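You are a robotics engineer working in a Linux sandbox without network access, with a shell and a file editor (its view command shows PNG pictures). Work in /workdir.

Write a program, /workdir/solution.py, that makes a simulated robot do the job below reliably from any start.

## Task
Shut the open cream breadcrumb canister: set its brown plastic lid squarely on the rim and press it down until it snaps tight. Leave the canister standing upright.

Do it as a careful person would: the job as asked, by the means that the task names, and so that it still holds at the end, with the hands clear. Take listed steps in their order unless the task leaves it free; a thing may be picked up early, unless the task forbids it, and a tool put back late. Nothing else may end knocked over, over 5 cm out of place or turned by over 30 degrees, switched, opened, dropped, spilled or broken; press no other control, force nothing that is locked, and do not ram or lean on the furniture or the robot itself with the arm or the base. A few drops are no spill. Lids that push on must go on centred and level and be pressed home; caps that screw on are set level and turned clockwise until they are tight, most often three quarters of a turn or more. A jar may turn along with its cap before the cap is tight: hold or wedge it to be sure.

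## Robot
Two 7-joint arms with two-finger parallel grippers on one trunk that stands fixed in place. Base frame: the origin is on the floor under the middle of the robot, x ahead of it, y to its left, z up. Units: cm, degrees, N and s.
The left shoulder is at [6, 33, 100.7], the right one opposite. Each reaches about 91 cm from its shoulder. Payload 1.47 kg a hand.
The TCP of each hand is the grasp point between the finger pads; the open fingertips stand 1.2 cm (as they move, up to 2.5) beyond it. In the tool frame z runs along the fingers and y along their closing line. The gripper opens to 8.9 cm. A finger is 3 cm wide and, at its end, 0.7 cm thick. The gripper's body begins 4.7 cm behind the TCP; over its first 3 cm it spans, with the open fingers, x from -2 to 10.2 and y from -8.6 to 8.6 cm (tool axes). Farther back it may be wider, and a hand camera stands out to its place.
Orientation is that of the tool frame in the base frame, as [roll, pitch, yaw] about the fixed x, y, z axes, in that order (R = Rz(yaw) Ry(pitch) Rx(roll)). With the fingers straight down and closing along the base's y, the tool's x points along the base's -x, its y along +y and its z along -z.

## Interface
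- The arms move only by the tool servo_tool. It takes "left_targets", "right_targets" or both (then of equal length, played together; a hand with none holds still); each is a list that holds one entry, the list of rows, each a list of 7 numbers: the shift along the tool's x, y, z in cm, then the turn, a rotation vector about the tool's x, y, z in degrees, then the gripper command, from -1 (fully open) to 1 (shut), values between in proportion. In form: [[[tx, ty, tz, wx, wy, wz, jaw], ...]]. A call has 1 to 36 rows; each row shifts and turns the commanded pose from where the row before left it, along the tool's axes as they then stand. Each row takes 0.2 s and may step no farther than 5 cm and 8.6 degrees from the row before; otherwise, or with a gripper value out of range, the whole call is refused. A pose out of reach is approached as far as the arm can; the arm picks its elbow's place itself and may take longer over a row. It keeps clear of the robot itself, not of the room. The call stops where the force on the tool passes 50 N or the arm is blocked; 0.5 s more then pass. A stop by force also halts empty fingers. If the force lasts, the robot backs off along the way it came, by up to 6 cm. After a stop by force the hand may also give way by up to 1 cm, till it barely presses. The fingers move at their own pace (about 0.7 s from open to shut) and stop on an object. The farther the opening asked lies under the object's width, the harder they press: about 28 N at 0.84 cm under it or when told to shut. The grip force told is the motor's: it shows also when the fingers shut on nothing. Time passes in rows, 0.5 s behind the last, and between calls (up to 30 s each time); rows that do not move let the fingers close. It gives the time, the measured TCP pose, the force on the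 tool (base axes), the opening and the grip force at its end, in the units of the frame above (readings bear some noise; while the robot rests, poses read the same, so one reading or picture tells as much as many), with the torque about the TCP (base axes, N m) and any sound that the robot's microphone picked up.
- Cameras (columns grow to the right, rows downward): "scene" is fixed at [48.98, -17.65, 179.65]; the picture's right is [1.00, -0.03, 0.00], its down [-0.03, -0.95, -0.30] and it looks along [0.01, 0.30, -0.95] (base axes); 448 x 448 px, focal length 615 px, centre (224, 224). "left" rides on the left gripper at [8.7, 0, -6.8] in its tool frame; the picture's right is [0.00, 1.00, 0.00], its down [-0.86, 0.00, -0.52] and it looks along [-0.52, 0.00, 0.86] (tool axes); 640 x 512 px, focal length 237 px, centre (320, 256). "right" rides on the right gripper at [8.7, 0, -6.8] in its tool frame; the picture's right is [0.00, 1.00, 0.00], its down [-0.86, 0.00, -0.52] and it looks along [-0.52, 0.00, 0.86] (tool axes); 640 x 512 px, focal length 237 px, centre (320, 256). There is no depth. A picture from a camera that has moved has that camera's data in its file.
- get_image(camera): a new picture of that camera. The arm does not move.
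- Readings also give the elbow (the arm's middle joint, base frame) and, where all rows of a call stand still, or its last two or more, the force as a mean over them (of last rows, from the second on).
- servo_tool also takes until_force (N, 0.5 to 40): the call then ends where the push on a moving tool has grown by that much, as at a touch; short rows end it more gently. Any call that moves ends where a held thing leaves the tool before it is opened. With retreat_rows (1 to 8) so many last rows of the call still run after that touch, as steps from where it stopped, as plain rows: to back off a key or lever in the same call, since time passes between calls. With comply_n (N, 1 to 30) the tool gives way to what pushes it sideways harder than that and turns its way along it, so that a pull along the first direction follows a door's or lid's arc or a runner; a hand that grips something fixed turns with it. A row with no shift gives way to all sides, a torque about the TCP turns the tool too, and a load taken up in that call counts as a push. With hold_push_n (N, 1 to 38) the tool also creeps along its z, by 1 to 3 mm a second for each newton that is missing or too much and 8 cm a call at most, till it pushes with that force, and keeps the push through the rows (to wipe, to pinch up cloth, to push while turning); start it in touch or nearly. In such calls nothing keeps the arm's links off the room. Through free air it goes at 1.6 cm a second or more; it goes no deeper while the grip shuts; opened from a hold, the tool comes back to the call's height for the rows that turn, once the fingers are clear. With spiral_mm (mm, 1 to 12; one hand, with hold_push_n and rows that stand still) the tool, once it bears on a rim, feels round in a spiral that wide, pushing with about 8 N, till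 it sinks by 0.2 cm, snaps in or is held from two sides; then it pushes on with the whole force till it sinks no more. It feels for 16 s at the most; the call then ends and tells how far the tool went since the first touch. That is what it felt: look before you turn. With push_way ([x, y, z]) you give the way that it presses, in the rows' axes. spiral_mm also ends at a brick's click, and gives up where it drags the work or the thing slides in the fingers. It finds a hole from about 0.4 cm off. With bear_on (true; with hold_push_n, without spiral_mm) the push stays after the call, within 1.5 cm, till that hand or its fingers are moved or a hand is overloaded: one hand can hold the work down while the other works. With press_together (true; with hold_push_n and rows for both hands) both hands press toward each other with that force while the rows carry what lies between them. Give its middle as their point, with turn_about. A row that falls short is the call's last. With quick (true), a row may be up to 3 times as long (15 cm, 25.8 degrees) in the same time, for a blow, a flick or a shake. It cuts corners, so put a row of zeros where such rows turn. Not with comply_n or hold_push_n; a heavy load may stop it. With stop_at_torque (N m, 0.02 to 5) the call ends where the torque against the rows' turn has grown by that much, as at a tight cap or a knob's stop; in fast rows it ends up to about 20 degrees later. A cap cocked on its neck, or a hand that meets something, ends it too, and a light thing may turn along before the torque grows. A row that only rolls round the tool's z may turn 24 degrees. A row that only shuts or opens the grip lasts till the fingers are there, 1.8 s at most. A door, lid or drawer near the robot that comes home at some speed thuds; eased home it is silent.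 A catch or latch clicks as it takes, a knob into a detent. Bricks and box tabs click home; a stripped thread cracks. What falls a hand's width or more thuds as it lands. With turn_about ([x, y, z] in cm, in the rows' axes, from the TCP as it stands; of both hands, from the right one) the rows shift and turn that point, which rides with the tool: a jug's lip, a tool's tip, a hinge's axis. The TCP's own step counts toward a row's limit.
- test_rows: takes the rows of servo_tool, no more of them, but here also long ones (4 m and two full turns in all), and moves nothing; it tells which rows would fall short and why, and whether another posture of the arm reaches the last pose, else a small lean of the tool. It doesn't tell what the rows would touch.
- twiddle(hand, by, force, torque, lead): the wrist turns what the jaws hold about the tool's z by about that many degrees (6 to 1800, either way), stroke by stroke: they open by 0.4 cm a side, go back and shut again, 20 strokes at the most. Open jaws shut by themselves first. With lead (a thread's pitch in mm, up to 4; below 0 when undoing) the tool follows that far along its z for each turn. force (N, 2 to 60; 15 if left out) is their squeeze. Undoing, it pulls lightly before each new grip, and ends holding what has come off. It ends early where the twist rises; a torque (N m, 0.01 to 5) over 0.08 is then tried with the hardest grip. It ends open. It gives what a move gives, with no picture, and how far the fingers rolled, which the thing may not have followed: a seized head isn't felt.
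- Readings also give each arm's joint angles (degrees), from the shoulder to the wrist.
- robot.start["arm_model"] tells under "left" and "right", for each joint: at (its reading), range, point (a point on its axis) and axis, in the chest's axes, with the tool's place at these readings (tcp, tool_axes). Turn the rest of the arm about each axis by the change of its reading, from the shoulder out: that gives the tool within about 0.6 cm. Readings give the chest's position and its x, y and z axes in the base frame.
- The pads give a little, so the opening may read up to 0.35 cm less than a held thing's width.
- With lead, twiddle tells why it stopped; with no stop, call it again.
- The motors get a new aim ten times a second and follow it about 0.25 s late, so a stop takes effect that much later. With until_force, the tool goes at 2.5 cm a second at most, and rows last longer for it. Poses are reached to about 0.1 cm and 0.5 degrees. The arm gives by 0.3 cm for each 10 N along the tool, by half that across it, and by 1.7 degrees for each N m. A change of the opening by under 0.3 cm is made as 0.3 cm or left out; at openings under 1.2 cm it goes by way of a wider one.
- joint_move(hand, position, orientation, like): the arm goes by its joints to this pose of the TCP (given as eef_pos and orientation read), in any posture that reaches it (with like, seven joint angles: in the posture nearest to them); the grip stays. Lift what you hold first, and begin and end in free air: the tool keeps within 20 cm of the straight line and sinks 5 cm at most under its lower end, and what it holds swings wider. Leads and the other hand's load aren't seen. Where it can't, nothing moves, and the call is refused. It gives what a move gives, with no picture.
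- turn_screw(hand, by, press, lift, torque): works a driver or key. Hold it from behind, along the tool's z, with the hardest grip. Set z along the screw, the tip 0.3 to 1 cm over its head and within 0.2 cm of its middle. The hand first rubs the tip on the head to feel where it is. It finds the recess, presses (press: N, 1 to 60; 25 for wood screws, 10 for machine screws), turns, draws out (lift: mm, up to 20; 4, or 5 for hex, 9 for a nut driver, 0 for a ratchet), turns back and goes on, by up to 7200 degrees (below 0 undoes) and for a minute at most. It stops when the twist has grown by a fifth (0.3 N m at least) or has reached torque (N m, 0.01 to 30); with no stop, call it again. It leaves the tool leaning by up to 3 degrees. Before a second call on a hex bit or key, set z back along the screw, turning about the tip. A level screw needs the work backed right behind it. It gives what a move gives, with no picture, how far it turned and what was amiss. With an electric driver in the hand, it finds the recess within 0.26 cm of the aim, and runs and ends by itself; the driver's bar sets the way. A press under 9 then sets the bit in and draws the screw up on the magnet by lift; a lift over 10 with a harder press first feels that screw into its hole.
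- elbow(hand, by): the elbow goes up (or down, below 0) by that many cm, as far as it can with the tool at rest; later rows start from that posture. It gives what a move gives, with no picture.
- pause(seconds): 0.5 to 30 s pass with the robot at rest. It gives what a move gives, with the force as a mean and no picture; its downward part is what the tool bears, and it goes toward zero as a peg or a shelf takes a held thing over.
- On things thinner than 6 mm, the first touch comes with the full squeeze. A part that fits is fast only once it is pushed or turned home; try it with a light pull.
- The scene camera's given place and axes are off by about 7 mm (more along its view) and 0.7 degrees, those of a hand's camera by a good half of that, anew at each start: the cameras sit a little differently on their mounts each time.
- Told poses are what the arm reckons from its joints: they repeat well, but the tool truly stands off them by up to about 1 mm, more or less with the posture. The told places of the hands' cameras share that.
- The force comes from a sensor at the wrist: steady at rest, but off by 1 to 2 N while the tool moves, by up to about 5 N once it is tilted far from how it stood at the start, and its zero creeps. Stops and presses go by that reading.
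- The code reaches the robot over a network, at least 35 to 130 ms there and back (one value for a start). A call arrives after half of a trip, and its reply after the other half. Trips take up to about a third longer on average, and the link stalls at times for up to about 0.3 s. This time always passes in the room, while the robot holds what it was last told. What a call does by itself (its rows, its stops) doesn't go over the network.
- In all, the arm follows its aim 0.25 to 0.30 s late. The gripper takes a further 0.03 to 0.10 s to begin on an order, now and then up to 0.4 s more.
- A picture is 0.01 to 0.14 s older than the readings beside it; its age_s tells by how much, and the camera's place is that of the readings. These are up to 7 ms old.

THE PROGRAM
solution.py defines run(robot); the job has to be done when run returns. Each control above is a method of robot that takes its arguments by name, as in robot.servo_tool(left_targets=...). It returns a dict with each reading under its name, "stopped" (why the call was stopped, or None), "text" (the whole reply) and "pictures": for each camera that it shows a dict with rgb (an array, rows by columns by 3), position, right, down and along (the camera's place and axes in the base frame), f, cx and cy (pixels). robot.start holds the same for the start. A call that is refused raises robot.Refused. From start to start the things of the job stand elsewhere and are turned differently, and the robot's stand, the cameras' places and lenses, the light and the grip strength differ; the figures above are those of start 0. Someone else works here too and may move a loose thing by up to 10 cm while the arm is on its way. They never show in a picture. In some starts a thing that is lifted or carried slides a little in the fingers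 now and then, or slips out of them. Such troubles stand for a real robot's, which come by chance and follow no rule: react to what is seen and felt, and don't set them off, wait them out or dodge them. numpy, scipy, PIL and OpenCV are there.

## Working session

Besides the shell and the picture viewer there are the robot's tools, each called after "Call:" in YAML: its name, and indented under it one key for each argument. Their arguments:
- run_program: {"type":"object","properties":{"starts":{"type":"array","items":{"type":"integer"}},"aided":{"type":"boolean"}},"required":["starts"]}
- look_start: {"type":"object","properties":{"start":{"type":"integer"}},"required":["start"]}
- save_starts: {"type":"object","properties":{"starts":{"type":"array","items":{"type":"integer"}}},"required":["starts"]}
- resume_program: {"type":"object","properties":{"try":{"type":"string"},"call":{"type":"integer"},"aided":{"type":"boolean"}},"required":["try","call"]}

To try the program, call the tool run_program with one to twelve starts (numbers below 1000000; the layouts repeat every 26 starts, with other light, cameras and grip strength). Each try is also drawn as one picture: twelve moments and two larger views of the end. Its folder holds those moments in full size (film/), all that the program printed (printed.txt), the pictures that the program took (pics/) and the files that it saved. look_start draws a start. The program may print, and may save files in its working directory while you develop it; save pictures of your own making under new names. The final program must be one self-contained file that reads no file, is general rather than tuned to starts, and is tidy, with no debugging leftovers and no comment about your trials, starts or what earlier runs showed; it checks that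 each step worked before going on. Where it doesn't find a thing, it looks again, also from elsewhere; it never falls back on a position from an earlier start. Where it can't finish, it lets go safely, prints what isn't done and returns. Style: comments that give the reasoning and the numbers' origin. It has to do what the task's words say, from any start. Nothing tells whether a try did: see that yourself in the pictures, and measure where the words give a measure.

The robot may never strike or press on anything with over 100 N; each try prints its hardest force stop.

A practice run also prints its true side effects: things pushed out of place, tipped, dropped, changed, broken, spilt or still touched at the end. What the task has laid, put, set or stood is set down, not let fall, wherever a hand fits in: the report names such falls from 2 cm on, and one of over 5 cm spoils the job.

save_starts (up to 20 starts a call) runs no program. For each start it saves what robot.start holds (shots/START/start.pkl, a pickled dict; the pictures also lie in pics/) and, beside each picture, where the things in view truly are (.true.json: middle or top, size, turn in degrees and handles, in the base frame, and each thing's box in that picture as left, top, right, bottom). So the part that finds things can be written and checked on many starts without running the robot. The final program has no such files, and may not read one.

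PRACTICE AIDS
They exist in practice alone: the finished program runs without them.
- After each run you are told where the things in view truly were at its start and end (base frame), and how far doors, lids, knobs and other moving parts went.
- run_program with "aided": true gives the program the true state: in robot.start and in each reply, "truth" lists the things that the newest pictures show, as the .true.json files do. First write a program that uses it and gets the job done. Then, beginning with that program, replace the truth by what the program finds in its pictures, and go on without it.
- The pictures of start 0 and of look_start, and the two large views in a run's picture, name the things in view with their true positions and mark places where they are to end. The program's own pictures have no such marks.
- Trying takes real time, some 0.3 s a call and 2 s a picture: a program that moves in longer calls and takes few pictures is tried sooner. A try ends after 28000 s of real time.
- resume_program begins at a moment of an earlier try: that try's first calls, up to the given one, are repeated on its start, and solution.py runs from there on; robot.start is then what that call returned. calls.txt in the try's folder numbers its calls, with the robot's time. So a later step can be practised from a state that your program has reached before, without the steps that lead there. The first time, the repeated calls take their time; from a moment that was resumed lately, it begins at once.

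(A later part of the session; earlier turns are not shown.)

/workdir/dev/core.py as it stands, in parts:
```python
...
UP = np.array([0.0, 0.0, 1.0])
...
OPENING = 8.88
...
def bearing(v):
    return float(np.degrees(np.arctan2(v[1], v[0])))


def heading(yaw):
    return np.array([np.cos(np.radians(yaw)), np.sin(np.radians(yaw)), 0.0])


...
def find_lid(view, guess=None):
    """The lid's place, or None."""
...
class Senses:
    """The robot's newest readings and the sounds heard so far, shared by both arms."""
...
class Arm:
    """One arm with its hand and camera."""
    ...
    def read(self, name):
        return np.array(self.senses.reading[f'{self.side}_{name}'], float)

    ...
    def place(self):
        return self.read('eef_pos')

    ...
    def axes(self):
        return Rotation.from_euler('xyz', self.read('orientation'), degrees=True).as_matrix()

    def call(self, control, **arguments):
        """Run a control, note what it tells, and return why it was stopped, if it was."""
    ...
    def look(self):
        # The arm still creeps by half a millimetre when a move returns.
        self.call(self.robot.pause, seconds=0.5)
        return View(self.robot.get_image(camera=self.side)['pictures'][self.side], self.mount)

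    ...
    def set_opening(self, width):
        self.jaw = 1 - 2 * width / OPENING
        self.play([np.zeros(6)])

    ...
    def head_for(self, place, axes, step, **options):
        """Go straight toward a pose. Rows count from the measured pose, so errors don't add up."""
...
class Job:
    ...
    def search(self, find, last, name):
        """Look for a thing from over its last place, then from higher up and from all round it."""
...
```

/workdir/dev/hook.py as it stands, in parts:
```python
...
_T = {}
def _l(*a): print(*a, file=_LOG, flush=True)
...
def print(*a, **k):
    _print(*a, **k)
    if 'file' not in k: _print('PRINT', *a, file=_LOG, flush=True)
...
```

Call:
run_program:
  starts: [0,1,2,3,4,5,7,8,9,10,11,12]
  aided: true

```text
start 0: the program ran to its end; ended at 222 s after 158 calls; force stops 0; side effects: none; picture: runs/013_start0/film.png
truly, at the start (base frame, cm): breadcrumb canister middle [67.5, 14.9, 96.0], turned 174.0 degrees; breadcrumb canister lid middle [55.9, -10.6, 90.4], turned -135.0 degrees
truly, at the end (base frame, cm): breadcrumb canister middle [67.5, 14.8, 96.0], turned 174.0 degrees
truly, parts that move: top right drawer unit drawer slides from 0 (shut) to 475 (open) mm: 0 at the start, 0 to 0 on the way, 0 at the end; second right drawer unit drawer slides from 0 (shut) to 475 (open) mm: 0 at the start, 0 to 0 on the way, 0 at the end; third right drawer unit drawer slides from 0 (shut) to 475 (open) mm: 0 at the start, 0 to 0 on the way, 0 at the end
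Starting over, as a move was stopped (stopped in row 8 (left hand): the held thing left the tool; the commanded pose is now the measured one).
Starting over, as the lid is not where it should be.
Starting over, as the lid is not where it should be.
Starting over, as the lid is not where it should be.
Starting over, as the lid is not where it should be.
Starting over, as the lid is not where it should be.
Starting over, as the lid is not where it should be.
Starting over, as the lid is not where it should be.
Starting over, as the lid is not where it should be.
Starting over, as the lid is not where it should be.
Not done: the canister is not shut, as the lid was not snapped tight in 10 rounds.

start 1: the program ran to its end; ended at 144 s after 87 calls; force stops 0; side effects: none; picture: runs/013_start1/film.png
truly, at the start (base frame, cm): breadcrumb canister middle [84.4, 6.6, 96.0], turned -85.0 degrees; breadcrumb canister lid middle [52.3, -14.1, 90.4], turned -135.0 degrees
truly, at the end (base frame, cm): breadcrumb canister middle [84.4, 6.6, 96.0], turned -85.0 degrees
truly, parts that move: top right drawer unit drawer slides from 0 (shut) to 475 (open) mm: 0 at the start, 0 to 0 on the way, 0 at the end; second right drawer unit drawer slides from 0 (shut) to 475 (open) mm: 0 at the start, 0 to 0 on the way, 0 at the end; third right drawer unit drawer slides from 0 (shut) to 475 (open) mm: 0 at the start, 0 to 0 on the way, 0 at the end
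Starting over, as a move was stopped (stopped in row 13 (left hand): the held thing left the tool; the commanded pose is now the measured one).
Done: the lid is snapped tight and the canister stands upright.

start 2: the program ran to its end; ended at 110 s after 75 calls; force stops 0; side effects: none; picture: runs/013_start2/film.png
truly, at the start (base frame, cm): breadcrumb canister middle [54.0, 4.7, 96.0], turned 151.0 degrees; breadcrumb canister lid middle [45.3, -7.1, 90.4], turned -135.0 degrees
truly, at the end (base frame, cm): breadcrumb canister middle [54.1, 4.7, 96.0], turned 151.0 degrees
truly, parts that move: top right drawer unit drawer slides from 0 (shut) to 475 (open) mm: 0 at the start, 0 to 0 on the way, 0 at the end; second right drawer unit drawer slides from 0 (shut) to 475 (open) mm: 0 at the start, 0 to 0 on the way, 0 at the end; third right drawer unit drawer slides from 0 (shut) to 475 (open) mm: 0 at the start, 0 to 0 on the way, 0 at the end
Done: the lid is snapped tight and the canister stands upright.

start 3: the program ran to its end; ended at 320 s after 216 calls; force stops 0; side effects: none; picture: runs/013_start3/film.png
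truly, at the start (base frame, cm): breadcrumb canister middle [53.3, 2.8, 96.0], turned 138.0 degrees; breadcrumb canister lid middle [45.3, -7.1, 90.4], turned -135.0 degrees; top right drawer unit drawer middle [53.6, -11.2, 78.1], slid to 0.0 (shut 0.0, open 47.5); baking tray middle [71.8, -19.4, 90.9], turned -135.0 degrees
truly, at the end (base frame, cm): breadcrumb canister middle [53.5, 2.9, 96.0], turned 137.0 degrees; breadcrumb canister lid middle [51.8, -20.9, 92.1], turned 20.0 degrees
truly, parts that move: top right drawer unit drawer slides from 0 (shut) to 475 (open) mm: 0 at the start, 0 to 0 on the way, 0 at the end; second right drawer unit drawer slides from 0 (shut) to 475 (open) mm: 0 at the start, 0 to 0 on the way, 0 at the end; third right drawer unit drawer slides from 0 (shut) to 475 (open) mm: 0 at the start, 0 to 0 on the way, 0 at the end
Starting over, as a move was stopped (stopped in row 8 (right hand): the held thing left the tool; the commanded pose is now the measured one).
Starting over, as a move was stopped (stopped in row 6 (right hand): the held thing left the tool; the commanded pose is now the measured one).
Starting over, as a move was stopped (stopped in row 6 (right hand): the held thing left the tool; the commanded pose is now the measured one).
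Starting over, as the lid is not where it should be.
Starting over, as the lid is not where it should be.
Starting over, as the lid is not where it should be.
Starting over, as the lid is not where it should be.
Starting over, as the lid is not where it should be.
Starting over, as the lid is not where it should be.
Starting over, as the lid is not where it should be.
Not done: the canister is not shut, as the lid was not snapped tight in 10 rounds.

start 4: the program ran to its end; ended at 114 s after 77 calls; force stops 0; side effects: none; picture: runs/013_start4/film.png
truly, at the start (base frame, cm): breadcrumb canister middle [73.2, 24.1, 96.0], turned 24.0 degrees; breadcrumb canister lid middle [52.3, -7.1, 90.4], turned -135.0 degrees; top right drawer unit drawer middle [60.7, -11.2, 78.1], slid to 0.0 (shut 0.0, open 47.5)
truly, at the end (base frame, cm): breadcrumb canister middle [73.2, 24.1, 96.0], turned 24.0 degrees
truly, parts that move: top right drawer unit drawer slides from 0 (shut) to 475 (open) mm: 0 at the start, 0 to 0 on the way, 0 at the end; second right drawer unit drawer slides from 0 (shut) to 475 (open) mm: 0 at the start, 0 to 0 on the way, 0 at the end; third right drawer unit drawer slides from 0 (shut) to 475 (open) mm: 0 at the start, 0 to 0 on the way, 0 at the end
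Done: the lid is snapped tight and the canister stands upright.

start 5: the program ran to its end; ended at 113 s after 71 calls; force stops 0; side effects: none; picture: runs/013_start5/film.png
truly, at the start (base frame, cm): breadcrumb canister middle [72.1, 14.5, 96.0], turned 176.0 degrees; breadcrumb canister lid middle [55.9, -10.6, 90.4], turned -135.0 degrees
truly, at the end (base frame, cm): breadcrumb canister middle [72.1, 14.5, 96.0], turned 176.0 degrees
truly, parts that move: top right drawer unit drawer slides from 0 (shut) to 475 (open) mm: 0 at the start, 0 to 0 on the way, 0 at the end; second right drawer unit drawer slides from 0 (shut) to 475 (open) mm: 0 at the start, 0 to 0 on the way, 0 at the end; third right drawer unit drawer slides from 0 (shut) to 475 (open) mm: 0 at the start, 0 to 0 on the way, 0 at the end
Done: the lid is snapped tight and the canister stands upright.

start 7: the program ran to its end; ended at 267 s after 192 calls; force stops 0; side effects: none; picture: runs/013_start7/film.png
truly, at the start (base frame, cm): breadcrumb canister middle [66.4, -8.5, 96.0], turned 69.0 degrees; breadcrumb canister lid middle [52.3, -14.1, 90.4], turned -135.0 degrees
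truly, at the end (base frame, cm): breadcrumb canister middle [67.6, -8.8, 96.0], turned 74.0 degrees; breadcrumb canister lid middle [59.5, -23.0, 91.6], turned 87.0 degrees
truly, parts that move: top right drawer unit drawer slides from 0 (shut) to 475 (open) mm: 0 at the start, 0 to 0 on the way, 0 at the end; second right drawer unit drawer slides from 0 (shut) to 475 (open) mm: 0 at the start, 0 to 0 on the way, 0 at the end; third right drawer unit drawer slides from 0 (shut) to 475 (open) mm: 0 at the start, 0 to 0 on the way, 0 at the end
Starting over, as a move was stopped (stopped in row 7 (right hand): the held thing left the tool; the commanded pose is now the measured one).
Starting over, as the grip on the lid is too shallow.
Starting over, as the grip on the lid is too shallow.
Starting over, as the grip on the lid is too shallow.
Starting over, as the grip on the lid is too shallow.
Starting over, as the lid is not where it should be.
Starting over, as the lid is not where it should be.
Starting over, as the grip on the lid is too shallow.
Starting over, as the lid is not where it should be.
Starting over, as the grip on the lid is too shallow.
Not done: the canister is not shut, as the lid was not snapped tight in 10 rounds.

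start 8: the program ran to its end; ended at 112 s after 71 calls; force stops 0; side effects: none; picture: runs/013_start8/film.png
truly, at the start (base frame, cm): breadcrumb canister middle [63.8, 6.7, 96.0], turned -6.0 degrees; breadcrumb canister lid middle [52.3, -14.1, 90.4], turned -135.0 degrees
truly, at the end (base frame, cm): breadcrumb canister middle [63.8, 6.6, 96.0], turned -6.0 degrees
truly, parts that move: top right drawer unit drawer slides from 0 (shut) to 475 (open) mm: 0 at the start, 0 to 0 on the way, 0 at the end; second right drawer unit drawer slides from 0 (shut) to 475 (open) mm: 0 at the start, 0 to 0 on the way, 0 at the end; third right drawer unit drawer slides from 0 (shut) to 475 (open) mm: 0 at the start, 0 to 0 on the way, 0 at the end
Done: the lid is snapped tight and the canister stands upright.

start 9: the program ran to its end; ended at 113 s after 67 calls; force stops 0; side effects: none; picture: runs/013_start9/film.png
truly, at the start (base frame, cm): breadcrumb canister middle [71.5, 26.4, 96.0], turned -1.0 degrees; breadcrumb canister lid middle [48.8, -3.5, 90.4], turned -135.0 degrees
truly, at the end (base frame, cm): breadcrumb canister middle [71.5, 26.4, 96.0], turned -1.0 degrees; breadcrumb canister lid middle [71.5, 26.4, 101.9], turned -100.0 degrees
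truly, parts that move: top right drawer unit drawer slides from 0 (shut) to 475 (open) mm: 0 at the start, 0 to 0 on the way, 0 at the end; second right drawer unit drawer slides from 0 (shut) to 475 (open) mm: 0 at the start, 0 to 0 on the way, 0 at the end; third right drawer unit drawer slides from 0 (shut) to 475 (open) mm: 0 at the start, 0 to 0 on the way, 0 at the end
Done: the lid is snapped tight and the canister stands upright.

start 10: the program ran to its end; ended at 111 s after 67 calls; force stops 0; side effects: none; picture: runs/013_start10/film.png
truly, at the start (base frame, cm): breadcrumb canister middle [72.7, 21.1, 96.0], turned -165.0 degrees; breadcrumb canister lid middle [52.3, 0.0, 90.4], turned -135.0 degrees
truly, at the end (base frame, cm): breadcrumb canister middle [72.7, 21.1, 96.0], turned -165.0 degrees
truly, parts that move: top right drawer unit drawer slides from 0 (shut) to 475 (open) mm: 0 at the start, 0 to 0 on the way, 0 at the end; second right drawer unit drawer slides from 0 (shut) to 475 (open) mm: 0 at the start, 0 to 0 on the way, 0 at the end; third right drawer unit drawer slides from 0 (shut) to 475 (open) mm: 0 at the start, 0 to 0 on the way, 0 at the end
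Done: the lid is snapped tight and the canister stands upright.

start 11: the program ran to its end; ended at 117 s after 79 calls; force stops 0; side effects: none; picture: runs/013_start11/film.png
truly, at the start (base frame, cm): breadcrumb canister middle [51.2, 54.8, 96.0], turned -46.0 degrees; breadcrumb canister lid middle [47.0, 32.0, 90.4], turned -90.0 degrees
truly, at the end (base frame, cm): breadcrumb canister middle [51.2, 54.8, 96.0], turned -46.0 degrees; breadcrumb canister lid middle [51.2, 54.8, 101.9], turned -63.0 degrees
truly, parts that move: top right drawer unit drawer slides from 0 (shut) to 475 (open) mm: 0 at the start, 0 to 0 on the way, 0 at the end; second right drawer unit drawer slides from 0 (shut) to 475 (open) mm: 0 at the start, 0 to 0 on the way, 0 at the end; third right drawer unit drawer slides from 0 (shut) to 475 (open) mm: 0 at the start, 0 to 0 on the way, 0 at the end
Done: the lid is snapped tight and the canister stands upright.

start 12: the program ran to its end; ended at 279 s after 179 calls; force stops 0; side effects: none; picture: runs/013_start12/film.png
truly, at the start (base frame, cm): breadcrumb canister middle [69.3, -2.1, 96.0], turned -175.0 degrees; breadcrumb canister lid middle [52.3, -14.1, 90.4], turned -135.0 degrees
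truly, at the end (base frame, cm): breadcrumb canister middle [69.3, -2.1, 96.0], turned -175.0 degrees
truly, parts that move: top right drawer unit drawer slides from 0 (shut) to 475 (open) mm: 0 at the start, 0 to 0 on the way, 0 at the end; second right drawer unit drawer slides from 0 (shut) to 475 (open) mm: 0 at the start, 0 to 0 on the way, 0 at the end; third right drawer unit drawer slides from 0 (shut) to 475 (open) mm: 0 at the start, 0 to 0 on the way, 0 at the end
Starting over, as a move was stopped (stopped in row 15 (right hand): the held thing left the tool; the commanded pose is now the measured one).
Starting over, as a move was stopped (stopped in row 14 (right hand): the held thing left the tool; the commanded pose is now the measured one).
Starting over, as a move was stopped (stopped in row 14 (right hand): the held thing left the tool; the commanded pose is now the measured one).
Starting over, as a move was stopped (stopped in row 4 (right hand): the held thing left the tool; the commanded pose is now the measured one).
Starting over, as a move was stopped (stopped in row 10 (right hand): the held thing left the tool; the commanded pose is now the measured one).
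Done: the lid is snapped tight and the canister stands upright.
```

```bash
cd /workdir; for s in 0 1 2 3 4 5 7 8 9 10 11 12; do echo "== $s"; grep -E "place_lid|pick servo|== pick|PRINT|clear_hand" runs/013_start$s/log.txt | python3 -c "
import sys,re
out=[];t0=None
for l in sys.stdin:
    if 'PRINT' in l: out.append('|'+l.split('as')[-1].strip()[:22]+'|'); continue
    if '== pick' in l: out.append('held'+re.search(r'held (\[.*?\])',l).group(1)); continue
    m=re.search(r' w ([\d.]+) .* t ([\d.]+)',l)
    if m:
        w=float(m.group(1))
        if w<8.8 and (not out or not out[-1].startswith('%.2f'%w)): out.append('%.2f@%d'%(w,float(m.group(2))))
print(' '.join(out)[:700])
"; done
```

```text
== 0
8.68@55 held[-0.13  0.04  1.74] 8.68@60 7.60@67 |ured one).| |the lid is not where i| |the lid is not where i| |the lid is not where i| |the lid is not where i| |the lid is not where i| |the lid is not where i| |the lid is not where i| |the lid is not where i| |the lid is not where i| |not snapped tight in 1|
== 1
8.68@56 held[-0.19  0.06  1.61] 7.60@61 |ured one).| 8.64@90 held[-0.09  0.04  1.79] 8.64@94 |PRINT Done: the lid is|
== 2
8.65@54 held[-0.13  0.    1.68] 8.65@59 8.51@65 |PRINT Done: the lid is|
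== 3
8.71@52 held[-0.12  0.01  1.63] 8.71@56 7.61@61 |ured one).| 8.64@98 held[-0.11 -0.04  1.75] |ured one).| 8.69@121 held[-0.19 -0.08  1.71] 8.69@127 7.61@145 |ured one).| |the lid is not where i| |the lid is not where i| |the lid is not where i| |the lid is not where i| |the lid is not where i| |the lid is not where i| |the lid is not where i| |not snapped tight in 1|
== 4
8.72@53 held[-0.15 -0.01  1.62] 8.72@58 |PRINT Done: the lid is|
== 5
8.65@56 held[-0.12 -0.03  1.77] 8.65@61 |PRINT Done: the lid is|
== 7
8.64@53 held[-0.05 -0.15  1.76] 8.64@58 7.60@63 |ured one).| 8.32@102 |the grip on the lid is| 7.60@123 |the grip on the lid is| 7.64@147 |the grip on the lid is| 7.60@167 |the grip on the lid is| |the lid is not where i| |the lid is not where i| 7.60@218 |the grip on the lid is| |the lid is not where i| 7.64@255 |the grip on the lid is| |not snapped tight in 1|
== 8
8.64@56 held[-0.08  0.06  1.68] 8.64@61 |PRINT Done: the lid is|
== 9
8.67@57 held[-0.13  0.05  1.66] 8.67@62 |PRINT Done: the lid is|
== 10
8.71@55 held[-0.12  0.06  1.7 ] 8.71@60 |PRINT Done: the lid is|
== 11
8.65@57 held[-0.19 -0.01  1.71] 8.65@62 |PRINT Done: the lid is|
== 12
8.77@54 held[-0.16 -0.07  1.71] 7.62@58 |ured one).| held[-0.1  -0.1   1.67] 7.62@91 |ured one).| 8.77@121 held[-0.05 -0.1   1.76] 7.62@125 |ured one).| 8.70@153 held[-0.2  -0.09  1.75] 8.67@158 7.62@160 |ured one).| held[-0.12 -0.02  1.69] 7.62@196 |ured one).| 8.67@223 held[-0.12 -0.09  1.73] 8.67@229 |PRINT Done: the lid is|
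```

```bash
cd /workdir; sed -n '40,95p' runs/013_start12/log.txt | cut -c1-215 | grep -v "rim seen"
```

```text
38 place_lid/check_rim servo r n15  [ 51.32 -14.33 105.98] [179.9 -45.2  22.5] F [-0.3 -0.6 -1.4] w 7.62 q [18, -24, 4, 146, 6, 13, -4] t 58.7 stopped in row 15 (right hand): the held thing left the tool thud
PRINT Starting over, as a move was stopped (stopped in row 15 (right hand): the held thing left the tool; the commanded pose is now the measured one).
39 clear_hand/let_go servo r n1  [ 51.3  -14.29 105.93] [179.9 -45.1  22.5] F [-0.2 -0.7 -1.7] w 8.87 q [18, -24, 4, 146, 6, 13, -4] t 59.8  
40 clear_hand/let_go servo r n10 {'until_f': 8.0} [ 48.56 -15.5  105.94] [179.9 -45.1  22.5] F [ 0.  -0.5 -1.6] w 8.87 q [19, -30, 4, 151, 6, 14, -4] t 62.4  
41 clear_hand/let_go servo r n3  [ 48.55 -15.49 108.11] [179.9 -45.1  22.5] F [-0.1 -0.2 -1.6] w 8.87 q [18, -32, 4, 148, 6, 19, -4] t 63.6  
42 locate_lid/search servo r n1  [ 50.5  -14.57 110.08] [179.9 -45.1  22.5] F [ 0.  -0.6 -1.6] w 8.87 q [18, -28, 5, 142, 5, 21, -4] t 64.5  
44 locate_lid/search IMG right true lid [ 52.7 -14.7  90.9   0. ] rim [ 69.3  -2.1 102.    0. ]
  == locate_lid lid [ 52.69 -14.5   90.97] rim [ 69.27  -1.87 102.07] held None None 
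46 pick servo r n1  [ 48.89 -16.03 108.11] [179.9 -45.   21.8] F [-0.1 -0.4 -1.3] w 8.87 q [18, -32, 4, 148, 6, 19, -4] t 68.5  
47 pick servo r n5 {'until_f': 8.0} [ 48.97 -15.92  94.13] [179.9 -44.9  21.8] F [ 0.  -0.4 -1.2] w 8.87 q [24, -14, 0, 160, 7, -11, -6] t 74.7  
49 pick/see_lid IMG right true lid [ 52.7 -14.7  90.9   0. ] rim [ 69.3  -2.1 102.    0. ]
50 pick/feel_counter servo r n30 {'until_f': 2} [ 48.94 -15.88  91.98] [-180.   -44.9   21.8] F [ 0.1 -0.8 -1.1] w 8.87 q [27, -10, -4, 161, 5, -16, -4] t 80.8 stopped in row 22 (right hand): the force on the tool c
51 pick servo r n1  [ 49.38 -15.87  92.05] [180.  -44.9  21.2] F [-0.4 -0.5 -1.2] w 8.87 q [26, -9, -2, 160, 7, -16, -5] t 81.7  
52 pick servo r n9 {'until_f': 8.0} [ 51.59 -14.86  92.19] [-179.7  -45.4   21.5] F [-0.2 -0.3 -1.4] w 8.87 q [28, -5, -6, 156, 2, -16, -2] t 84.1  
53 pick servo r n1 {'until_f': 8.0} [ 51.73 -14.91  92.13] [-180.   -44.9   21.7] F [-0.1 -0.6 -1.3] w 8.87 q [28, -5, -6, 155, 3, -16, -3] t 84.9  
55 pick/see_lid IMG right true lid [ 52.7 -14.7  90.9   0. ] rim [ 69.3  -2.1 102.    0. ]
56 pick servo r n1  [ 51.73 -14.92  92.15] [179.9 -45.   21.7] F [ 0.  -0.5 -1.1] w 8.81 q [28, -5, -6, 155, 3, -16, -3] t 87.2  
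58 pick/see_held/see_lid IMG right true lid [ 52.7 -14.6  90.9   0. ] rim [ 69.3  -2.1 102.    0. ]
  == see_held lid [ 52.73 -14.42  90.9 ] rim [ 69.24  -1.88 102.1 ] held [-0.1  -0.1   1.67]  
  == pick lid [ 52.73 -14.42  90.9 ] rim [ 69.24  -1.88 102.1 ] held [-0.1  -0.1   1.67] None [-0.18 -0.27  0.45  0.22 -0.13 -0.23]
59 place_lid/check_rim servo r n15  [ 51.72 -14.93 105.01] [179.9 -45.   21.7] F [-0.1 -0.4 -1.6] w 7.62 q [18, -23, 4, 146, 5, 11, -4] t 91.7 stopped in row 14 (right hand): the held thing left the tool thud
PRINT Starting over, as a move was stopped (stopped in row 14 (right hand): the held thing left the tool; the commanded pose is now the measured one).
60 clear_hand/let_go servo r n1  [ 51.72 -14.93 105.  ] [179.9 -45.   21.7] F [ 0.1 -0.4 -1.7] w 8.87 q [18, -23, 4, 146, 5, 11, -4] t 92.7  
61 clear_hand/let_go servo r n11 {'until_f': 8.0} [ 48.9  -16.03 104.99] [179.9 -45.   21.7] F [ 0.  -0.5 -1.5] w 8.87 q [19, -29, 3, 152, 5, 13, -4] t 95.5  
62 clear_hand/let_go servo r n4  [ 48.88 -16.02 108.09] [179.9 -45.   21.7] F [ 0.1 -0.5 -1.5] w 8.87 q [18, -32, 4, 148, 5, 19, -4] t 96.9  
63 locate_lid/search servo r n1  [ 50.93 -15.15 110.07] [179.9 -44.9  21.7] F [ 0.  -0.5 -1.3] w 8.87 q [18, -28, 4, 142, 4, 21, -3] t 97.8  
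65 locate_lid/search IMG right true lid [ 52.5 -15.   90.9   0. ] rim [ 69.3  -2.1 102.    0. ]
  == locate_lid lid [ 52.5  -14.73  91.02] rim [ 69.24  -1.88 102.1 ] held None None 
67 pick servo r n2  [ 48.75 -16.23 108.15] [179.9 -45.   21.8] F [ 0.  -0.3 -1.5] w 8.87 q [18, -32, 3, 148, 5, 19, -4] t 102.0  
68 pick servo r n5 {'until_f': 8.0} [ 48.7  -16.19  94.27] [180.  -45.   21.2] F [ 0.  -0.5 -1.3] w 8.87 q [22, -15, 1, 161, 6, -11, -4] t 108.2  
70 pick/see_lid IMG right true lid [ 52.5 -15.   90.9   0. ] rim [ 69.3  -2.1 102.    0. ]
71 pick/feel_counter servo r n30 {'until_f': 2} [ 48.68 -16.16  91.97] [-180.   -44.9   21.7] F [-0.1 -0.5 -0.9] w 8.87 q [25, -10, -3, 162, 3, -16, -3] t 114.6 stopped in row 23 (right hand): the force on the tool 
72 pick servo r n2  [ 49.17 -16.19  92.07] [-180.   -44.9   21.1] F [ 0.  -0.8 -1.6] w 8.87 q [24, -10, -2, 161, 4, -16, -3] t 115.6  
73 pick servo r n1  [ 49.15 -16.06  92.14] [-179.7  -45.3   21.5] F [-0.1 -0.7 -1.2] w 8.87 q [26, -10, -4, 161, 2, -17, -2] t 116.5  
74 pick servo r n9 {'until_f': 8.0} [ 51.5  -15.09  92.13] [-180.   -44.9   21.7] F [ 0.  -0.4 -1.3] w 8.87 q [26, -5, -5, 156, 2, -16, -2] t 118.9  
76 pick/see_lid IMG right true lid [ 52.5 -14.8  90.9   0. ] rim [ 69.3  -2.1 102.    0. ]
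77 pick servo r n1  [ 51.44 -15.07  92.17] [-180.   -44.9   21.5] F [ 0.2 -0.6 -0.9] w 8.77 q [26, -5, -3, 156, 4, -16, -3] t 121.2  
79 pick/see_held/see_lid IMG right true lid [ 52.5 -14.8  90.9   0. ] rim [ 69.3  -2.1 102.    0. ]
  == see_held lid [ 52.53 -14.53  90.89] rim [ 69.26  -1.87 102.08] held [-0.05 -0.1   1.76]  
  == pick lid [ 52.53 -14.53  90.89] rim [ 69.26  -1.87 102.08] held [-0.05 -0.1   1.76] None [-0.18 -0.29  0.47  0.23 -0.13 -0.24]
80 place_lid/check_rim servo r n15  [ 51.46 -15.06 104.88] [-180.   -44.9   21.4] F [ 0.  -0.8 -1.8] w 7.62 q [18, -23, 4, 147, 5, 11, -4] t 125.6 stopped in row 14 (right hand): the held thing left the tool thud
PRINT Starting over, as a move was stopped (stopped in row 14 (right hand): the held thing left the tool; the commanded pose is now the measured one).
81 clear_hand/let_go servo r n1  [ 51.48 -15.07 104.9 ] [-180.   -44.9   21.4] F [-0.1 -0.6 -1.5] w 8.87 q [18, -23, 4, 147, 5, 11, -4] t 126.8  
82 clear_hand/let_go servo r n11 {'until_f': 8.0} [ 48.67 -16.12 104.88] [-180.   -44.9   21.4] F [-0.1 -0.5 -1.4] w 8.87 q [18, -30, 4, 152, 5, 13, -4] t 129.6  
83 clear_hand/let_go servo r n4  [ 48.69 -16.16 108.1 ] [-180.   -44.9   21.4] F [ 0.  -0.6 -1.4] w 8.87 q [18, -32, 4, 148, 5, 19, -4] t 131.1  
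84 locate_lid/search servo r n1  [ 50.75 -15.25 110.1 ] [-180.   -44.8   21.4] F [-0.1 -0.4 -1.6] w 8.87 q [17, -28, 4, 142, 4, 21, -3] t 131.9  
86 locate_lid/search IMG right true lid [ 52.2 -14.7  90.9   0. ] rim [ 69.3  -2.1 102.    0. ]
  == locate_lid lid [ 52.25 -14.47  90.96] rim [ 69.26  -1.87 102.08] held None None 
88 pick servo r n2  [ 48.48 -15.94 108.09] [179.9 -44.9  22. ] F [-0.1 -0.9 -1.6] w 8.87 q [18, -32, 4, 148, 5, 19, -4] t 136.0  
89 pick servo r n5 {'until_f': 8.0} [ 48.55 -15.98  94.15] [180.  -44.9  21.9] F [ 0.  -0.7 -1.3] w 8.87 q [24, -15, -1, 161, 7, -11, -6] t 142.2  
91 pick/see_lid IMG right true lid [ 52.2 -14.7  90.9   0. ] rim [ 69.3  -2.1 102.    0. ]
92 pick/feel_counter servo r n30 {'until_f': 2} [ 48.57 -15.98  91.99] [-179.8  -45.2   21.8] F [ 0.  -0.3 -0.8] w 8.87 q [28, -10, -5, 162, 4, -17, -4] t 148.3 stopped in row 22 (right hand): the force on the tool 
93 pick servo r n1  [ 48.84 -15.8   92.09] [180.  -44.8  22. ] F [-0.1 -0.8 -1.9] w 8.87 q [27, -10, -4, 161, 5, -16, -5] t 149.1  
```

```bash
cd /workdir; sed -n '55,60p' runs/013_start12/calls.txt | cut -c1-200; cat > dev/x1.py <<'EOF'

def _setup(robot, side):
    S = Senses(robot.start); A = Arm(robot, side, S); A.leaning = True
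    A.jaw = 1 - 2 * 7.6 / OPENING
    return A
def _obs(A, tag):
    v = A.look(); lid = find_lid(v)
    d = None if lid is None else lid - A.place
    yaw = bearing(A.axes[:, 2])
    _l('OBS', tag, 't', A.senses.reading['time'], 'z', A.place[2], 'w', A.read('width'), 'g', A.read('grasp_force'), 'rel', None if d is None else np.array([d @ heading(yaw), d @ heading(yaw + 90), d[2]]), 'true', _T.get('lid'), A.senses.heard)
def _run(robot):
    A = _setup(robot, 'right')
    _obs(A, 'start')
    A.head_for(A.place + 1.0 * UP, A.axes, 0.5)
    for k in range(4):
        _obs(A, 'hold'); A.call(robot.pause, seconds=3)
    for k in range(8):
        A.head_for(A.place + 2.0 * UP, A.axes, 1.0); _obs(A, 'lift')
        if A.read('width') < 8: break
EOF
cat dev/core.py dev/hook.py dev/x1.py > solution.py
```

```text
55 86.0 s get_image
56 87.2 s servo_tool
57 88.3 s pause
58 88.4 s get_image
59 91.7 s servo_tool
60 92.7 s servo_tool
```

Call:
resume_program:
  try: "013_start12"
  call: 57
  aided: true

```text
start 12: the program ran to its end; ended at 122 s after 30 calls; force stops 0; side effects: none; picture: runs/014_start12/film.png
truly, at the start (base frame, cm): breadcrumb canister middle [69.3, -2.1, 96.0], turned -175.0 degrees; breadcrumb canister lid middle [52.3, -14.1, 90.4], turned -135.0 degrees
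truly, at the end (base frame, cm): breadcrumb canister middle [69.3, -2.1, 96.0], turned -175.0 degrees; breadcrumb canister lid middle [52.7, -14.5, 90.4], turned -132.0 degrees; top right drawer unit drawer middle [60.7, -18.3, 78.1], slid to 0.0 (shut 0.0, open 47.5); baking tray middle [78.8, -26.5, 90.9], turned -135.0 degrees; second right drawer unit drawer middle [60.7, -18.3, 63.7], slid to 0.0 (shut 0.0, open 47.5)
truly, parts that move: top right drawer unit drawer slides from 0 (shut) to 475 (open) mm: 0 at the start, 0 to 0 on the way, 0 at the end; second right drawer unit drawer slides from 0 (shut) to 475 (open) mm: 0 at the start, 0 to 0 on the way, 0 at the end; third right drawer unit drawer slides from 0 (shut) to 475 (open) mm: 0 at the start, 0 to 0 on the way, 0 at the end
```

```bash
cd /workdir; grep OBS runs/014_start12/log.txt
```

```text
OBS start t 89.4 z 92.14 w 8.81 g 28.0 rel [ 0.71 -0.08 -0.85] true [ 52.7 -14.7  90.9   0. ] 
OBS hold t 91.9 z 93.15 w 8.81 g 27.3 rel [ 0.68 -0.07 -0.86] true [ 52.7 -14.7  91.9   0. ] 
OBS hold t 96.7 z 93.15 w 8.81 g 27.9 rel [ 0.69 -0.08 -0.86] true [ 52.7 -14.7  91.9   0. ] 
OBS hold t 101.6 z 93.15 w 8.81 g 28.1 rel [ 0.69 -0.08 -0.86] true [ 52.7 -14.7  91.9   0. ] 
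OBS hold t 106.4 z 93.15 w 8.81 g 27.6 rel [ 0.69 -0.08 -0.86] true [ 52.7 -14.7  91.9   0. ] 
OBS lift t 112.4 z 95.14 w 8.81 g 27.8 rel [ 0.7  -0.1  -0.88] true [ 52.7 -14.7  93.9   0. ] 
OBS lift t 115.0 z 97.12 w 8.81 g 28.2 rel [ 0.68 -0.09 -0.89] true [ 52.7 -14.6  95.9   0. ] 
OBS lift t 117.5 z 99.13 w 8.81 g 27.7 rel [ 0.69 -0.13 -0.91] true [ 52.7 -14.6  97.9   0. ] 
OBS lift t 120.0 z 101.12 w 8.81 g 27.2 rel [ 0.69 -0.11 -0.93] true [ 52.7 -14.7  99.9   0. ] 
OBS lift t 122.4 z 103.09 w 7.62 g 0.1 rel [  0.67  -0.03 -11.76] true [ 52.7 -14.5  90.9   0. ] 
```

```bash
cd /workdir; grep -E "^[0-9]+  servo" runs/014_start12/log.txt | cut -c1-200; cat > dev/x2.py <<'EOF'
def _run(robot):
    A = _setup(robot, 'right')
    A.head_for(A.place + 3.0 * UP, A.axes, 1.0); _obs(A, 'up')
    a = heading(bearing(A.axes[:, 2]))
    for k in range(14):
        A.head_for(A.place + (3 if k % 4 < 2 else -3) * a, A.axes, 1.0); _obs(A, 'side')
        if A.read('width') < 8: break
EOF
cat dev/core.py dev/hook.py dev/x1.py dev/x2.py > solution.py
```

```text
3  servo r n3  [ 51.73 -14.94  93.15] [179.9 -44.9  21.7] F [ 0.1 -0.2 -1.5] w 8.81 q [27, -7, -4, 155, 5, -14, -4] t 90.8  
16  servo r n3  [ 51.7  -14.94  95.18] [-180.   -45.    21.7] F [-0.2 -0.3 -1.4] w 8.81 q [23, -10, 0, 154, 6, -9, -5] t 111.4  
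19  servo r n3  [ 51.69 -14.96  97.17] [179.9 -45.   21.7] F [-0.1 -0.6 -1.5] w 8.81 q [21, -14, 2, 153, 6, -5, -5] t 113.9  
22  servo r n3  [ 51.7  -14.91  99.13] [179.9 -45.   21.8] F [-0.2 -0.5 -1.5] w 8.81 q [20, -16, 3, 152, 6, 0, -5] t 116.4  
25  servo r n3  [ 51.72 -14.93 101.17] [179.9 -45.   21.8] F [ 0.1 -0.5 -1.4] w 8.81 q [19, -19, 3, 150, 5, 4, -4] t 118.9  
28  servo r n3  [ 51.75 -14.86 103.16] [179.9 -45.   21.8] F [-0.1 -0.1 -1.7] w 7.62 q [19, -21, 4, 148, 5, 8, -4] t 121.3 stopped in row 3 (right hand): the held thing left the tool; 
```

Call:
resume_program:
  try: "013_start12"
  call: 57
  aided: true

```text
start 12: the program ran to its end; ended at 123 s after 39 calls; force stops 0; side effects: none; picture: runs/015_start12/film.png
truly, at the start (base frame, cm): breadcrumb canister middle [69.3, -2.1, 96.0], turned -175.0 degrees; breadcrumb canister lid middle [52.3, -14.1, 90.4], turned -135.0 degrees
truly, at the end (base frame, cm): breadcrumb canister middle [69.3, -2.1, 96.0], turned -175.0 degrees; breadcrumb canister lid middle [54.4, -14.2, 90.4], turned -130.0 degrees; top right drawer unit drawer middle [60.7, -18.3, 78.1], slid to 0.0 (shut 0.0, open 47.5); baking tray middle [78.8, -26.5, 90.9], turned -135.0 degrees; second right drawer unit drawer middle [60.7, -18.3, 63.7], slid to 0.0 (shut 0.0, open 47.5)
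truly, parts that move: top right drawer unit drawer slides from 0 (shut) to 475 (open) mm: 0 at the start, 0 to 0 on the way, 0 at the end; second right drawer unit drawer slides from 0 (shut) to 475 (open) mm: 0 at the start, 0 to 0 on the way, 0 at the end; third right drawer unit drawer slides from 0 (shut) to 475 (open) mm: 0 at the start, 0 to 0 on the way, 0 at the end
```

```bash
cd /workdir; grep OBS runs/015_start12/log.txt
```

```text
OBS up t 90.8 z 95.11 w 8.81 g 27.8 rel [ 0.66 -0.1  -0.87] true [ 52.7 -14.6  93.9   0. ] 
OBS side t 93.5 z 95.16 w 8.81 g 27.4 rel [ 0.69 -0.09 -0.93] true [ 55.5 -13.5  93.9   0. ] 
OBS side t 96.2 z 95.1 w 8.81 g 27.8 rel [ 0.66 -0.1  -0.9 ] true [ 58.3 -12.4  93.9   0. ] 
OBS side t 98.8 z 95.12 w 8.81 g 27.6 rel [ 0.71 -0.08 -0.9 ] true [ 55.5 -13.6  93.9   0. ] 
OBS side t 101.6 z 95.08 w 8.81 g 28.1 rel [ 0.69 -0.09 -0.88] true [ 52.7 -14.6  93.9   0. ] 
OBS side t 104.3 z 95.09 w 8.81 g 28.1 rel [ 0.66 -0.12 -0.87] true [ 55.5 -13.5  93.8   0. ] 
OBS side t 107.0 z 95.1 w 8.67 g 27.8 rel [ 0.7  -0.13 -1.09] true [ 58.4 -12.5  93.9   2. ] 
OBS side t 109.7 z 95.11 w 8.67 g 27.5 rel [ 0.71 -0.11 -1.09] true [ 55.6 -13.6  93.9   2. ] 
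OBS side t 112.4 z 95.12 w 8.67 g 27.1 rel [ 0.7  -0.13 -1.1 ] true [ 52.8 -14.7  93.9   2. ] 
OBS side t 115.1 z 95.12 w 8.67 g 27.8 rel [ 0.73 -0.12 -1.1 ] true [ 55.6 -13.5  93.9   2. ] 
OBS side t 117.8 z 95.1 w 8.67 g 27.4 rel [ 0.73 -0.13 -1.09] true [ 58.4 -12.5  93.9   2. ] 
OBS side t 120.5 z 95.15 w 8.67 g 27.1 rel [ 0.72 -0.14 -1.11] true [ 55.6 -13.6  93.9   2. ] 
OBS side t 123.2 z 95.11 w 7.62 g 0.1 rel [ 2.41 -0.29 -3.81] true [ 54.4 -14.2  90.9   0. ] 
```

```bash
cd /workdir; for s in 0 1 2 3 4 5 7 8 9 10 11 12; do echo -n "$s: "; grep -m1 -B2 "pick/see_held" runs/013_start$s/log.txt | grep -E "servo|IMG" | awk '{printf "%s %s %s | ", $1,$2,$4}'; echo; done; grep -E "see_held lid" runs/013_start2/log.txt | cut -c1-120; cat > dev/x3.py <<'EOF'
def _run(robot):
    side = 'right' if robot.start['right_width'] < 8.85 else 'left'
    A = _setup(robot, side)
    if WID: A.set_opening(A.read('width') - WID)
    _obs(A, 'start')
    a = heading(bearing(A.axes[:, 2])); p0 = A.place; R0 = A.axes
    for k in range(N):
        A.head_for(p0 + PATH[k % len(PATH)][0] * a + PATH[k % len(PATH)][1] * UP, R0, 1.0)
        _l('OBS', k, A.place, A.read('width'), A.read('grasp_force'), A.senses.reading['stopped'])
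        if A.senses.reading['stopped']: break
    _obs(A, 'end')
EOF
(cat dev/core.py dev/hook.py dev/x1.py dev/x3.py; echo "WID=0; N=16; PATH=[(0,14),(0,3)]") > solution.py
```

```text
0: 34 pick/see_lid left | 35 pick l | 37 pick/see_held/see_lid left | 
1: 34 pick/see_lid left | 35 pick l | 37 pick/see_held/see_lid left | 
2: 36 pick/see_lid left | 37 pick l | 39 pick/see_held/see_lid left | 
3: 35 pick/see_lid right | 36 pick r | 38 pick/see_held/see_lid right | 
4: 34 pick/see_lid left | 35 pick l | 37 pick/see_held/see_lid left | 
5: 35 pick/see_lid left | 36 pick l | 38 pick/see_held/see_lid left | 
7: 34 pick/see_lid right | 35 pick r | 37 pick/see_held/see_lid right | 
8: 35 pick/see_lid left | 36 pick l | 38 pick/see_held/see_lid left | 
9: 34 pick/see_lid left | 35 pick l | 37 pick/see_held/see_lid left | 
10: 34 pick/see_lid left | 35 pick l | 37 pick/see_held/see_lid left | 
11: 36 pick/see_lid left | 37 pick l | 39 pick/see_held/see_lid left | 
12: 34 pick/see_lid right | 35 pick r | 37 pick/see_held/see_lid right | 
  == see_held lid [45.22 -7.07 90.83] rim [ 53.91   4.67 102.05] held [-0.13  0.    1.68]  
  == see_held lid [ 44.74  -1.78 105.14] rim [ 53.91   4.67 102.05] held [-0.18  0.03  1.69]  
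  == see_held lid [ 54.1    4.58 103.13] rim [ 53.91   4.67 102.05] held [-0.19  0.03  2.02]  
  == see_held lid [ 53.87   4.64 103.32] rim [ 53.91   4.67 102.05] held [-0.2   0.06  1.98]  
  == see_held lid [ 53.91   4.66 103.34] rim [ 53.91   4.67 102.05] held [-0.17  0.03  1.99]  
```

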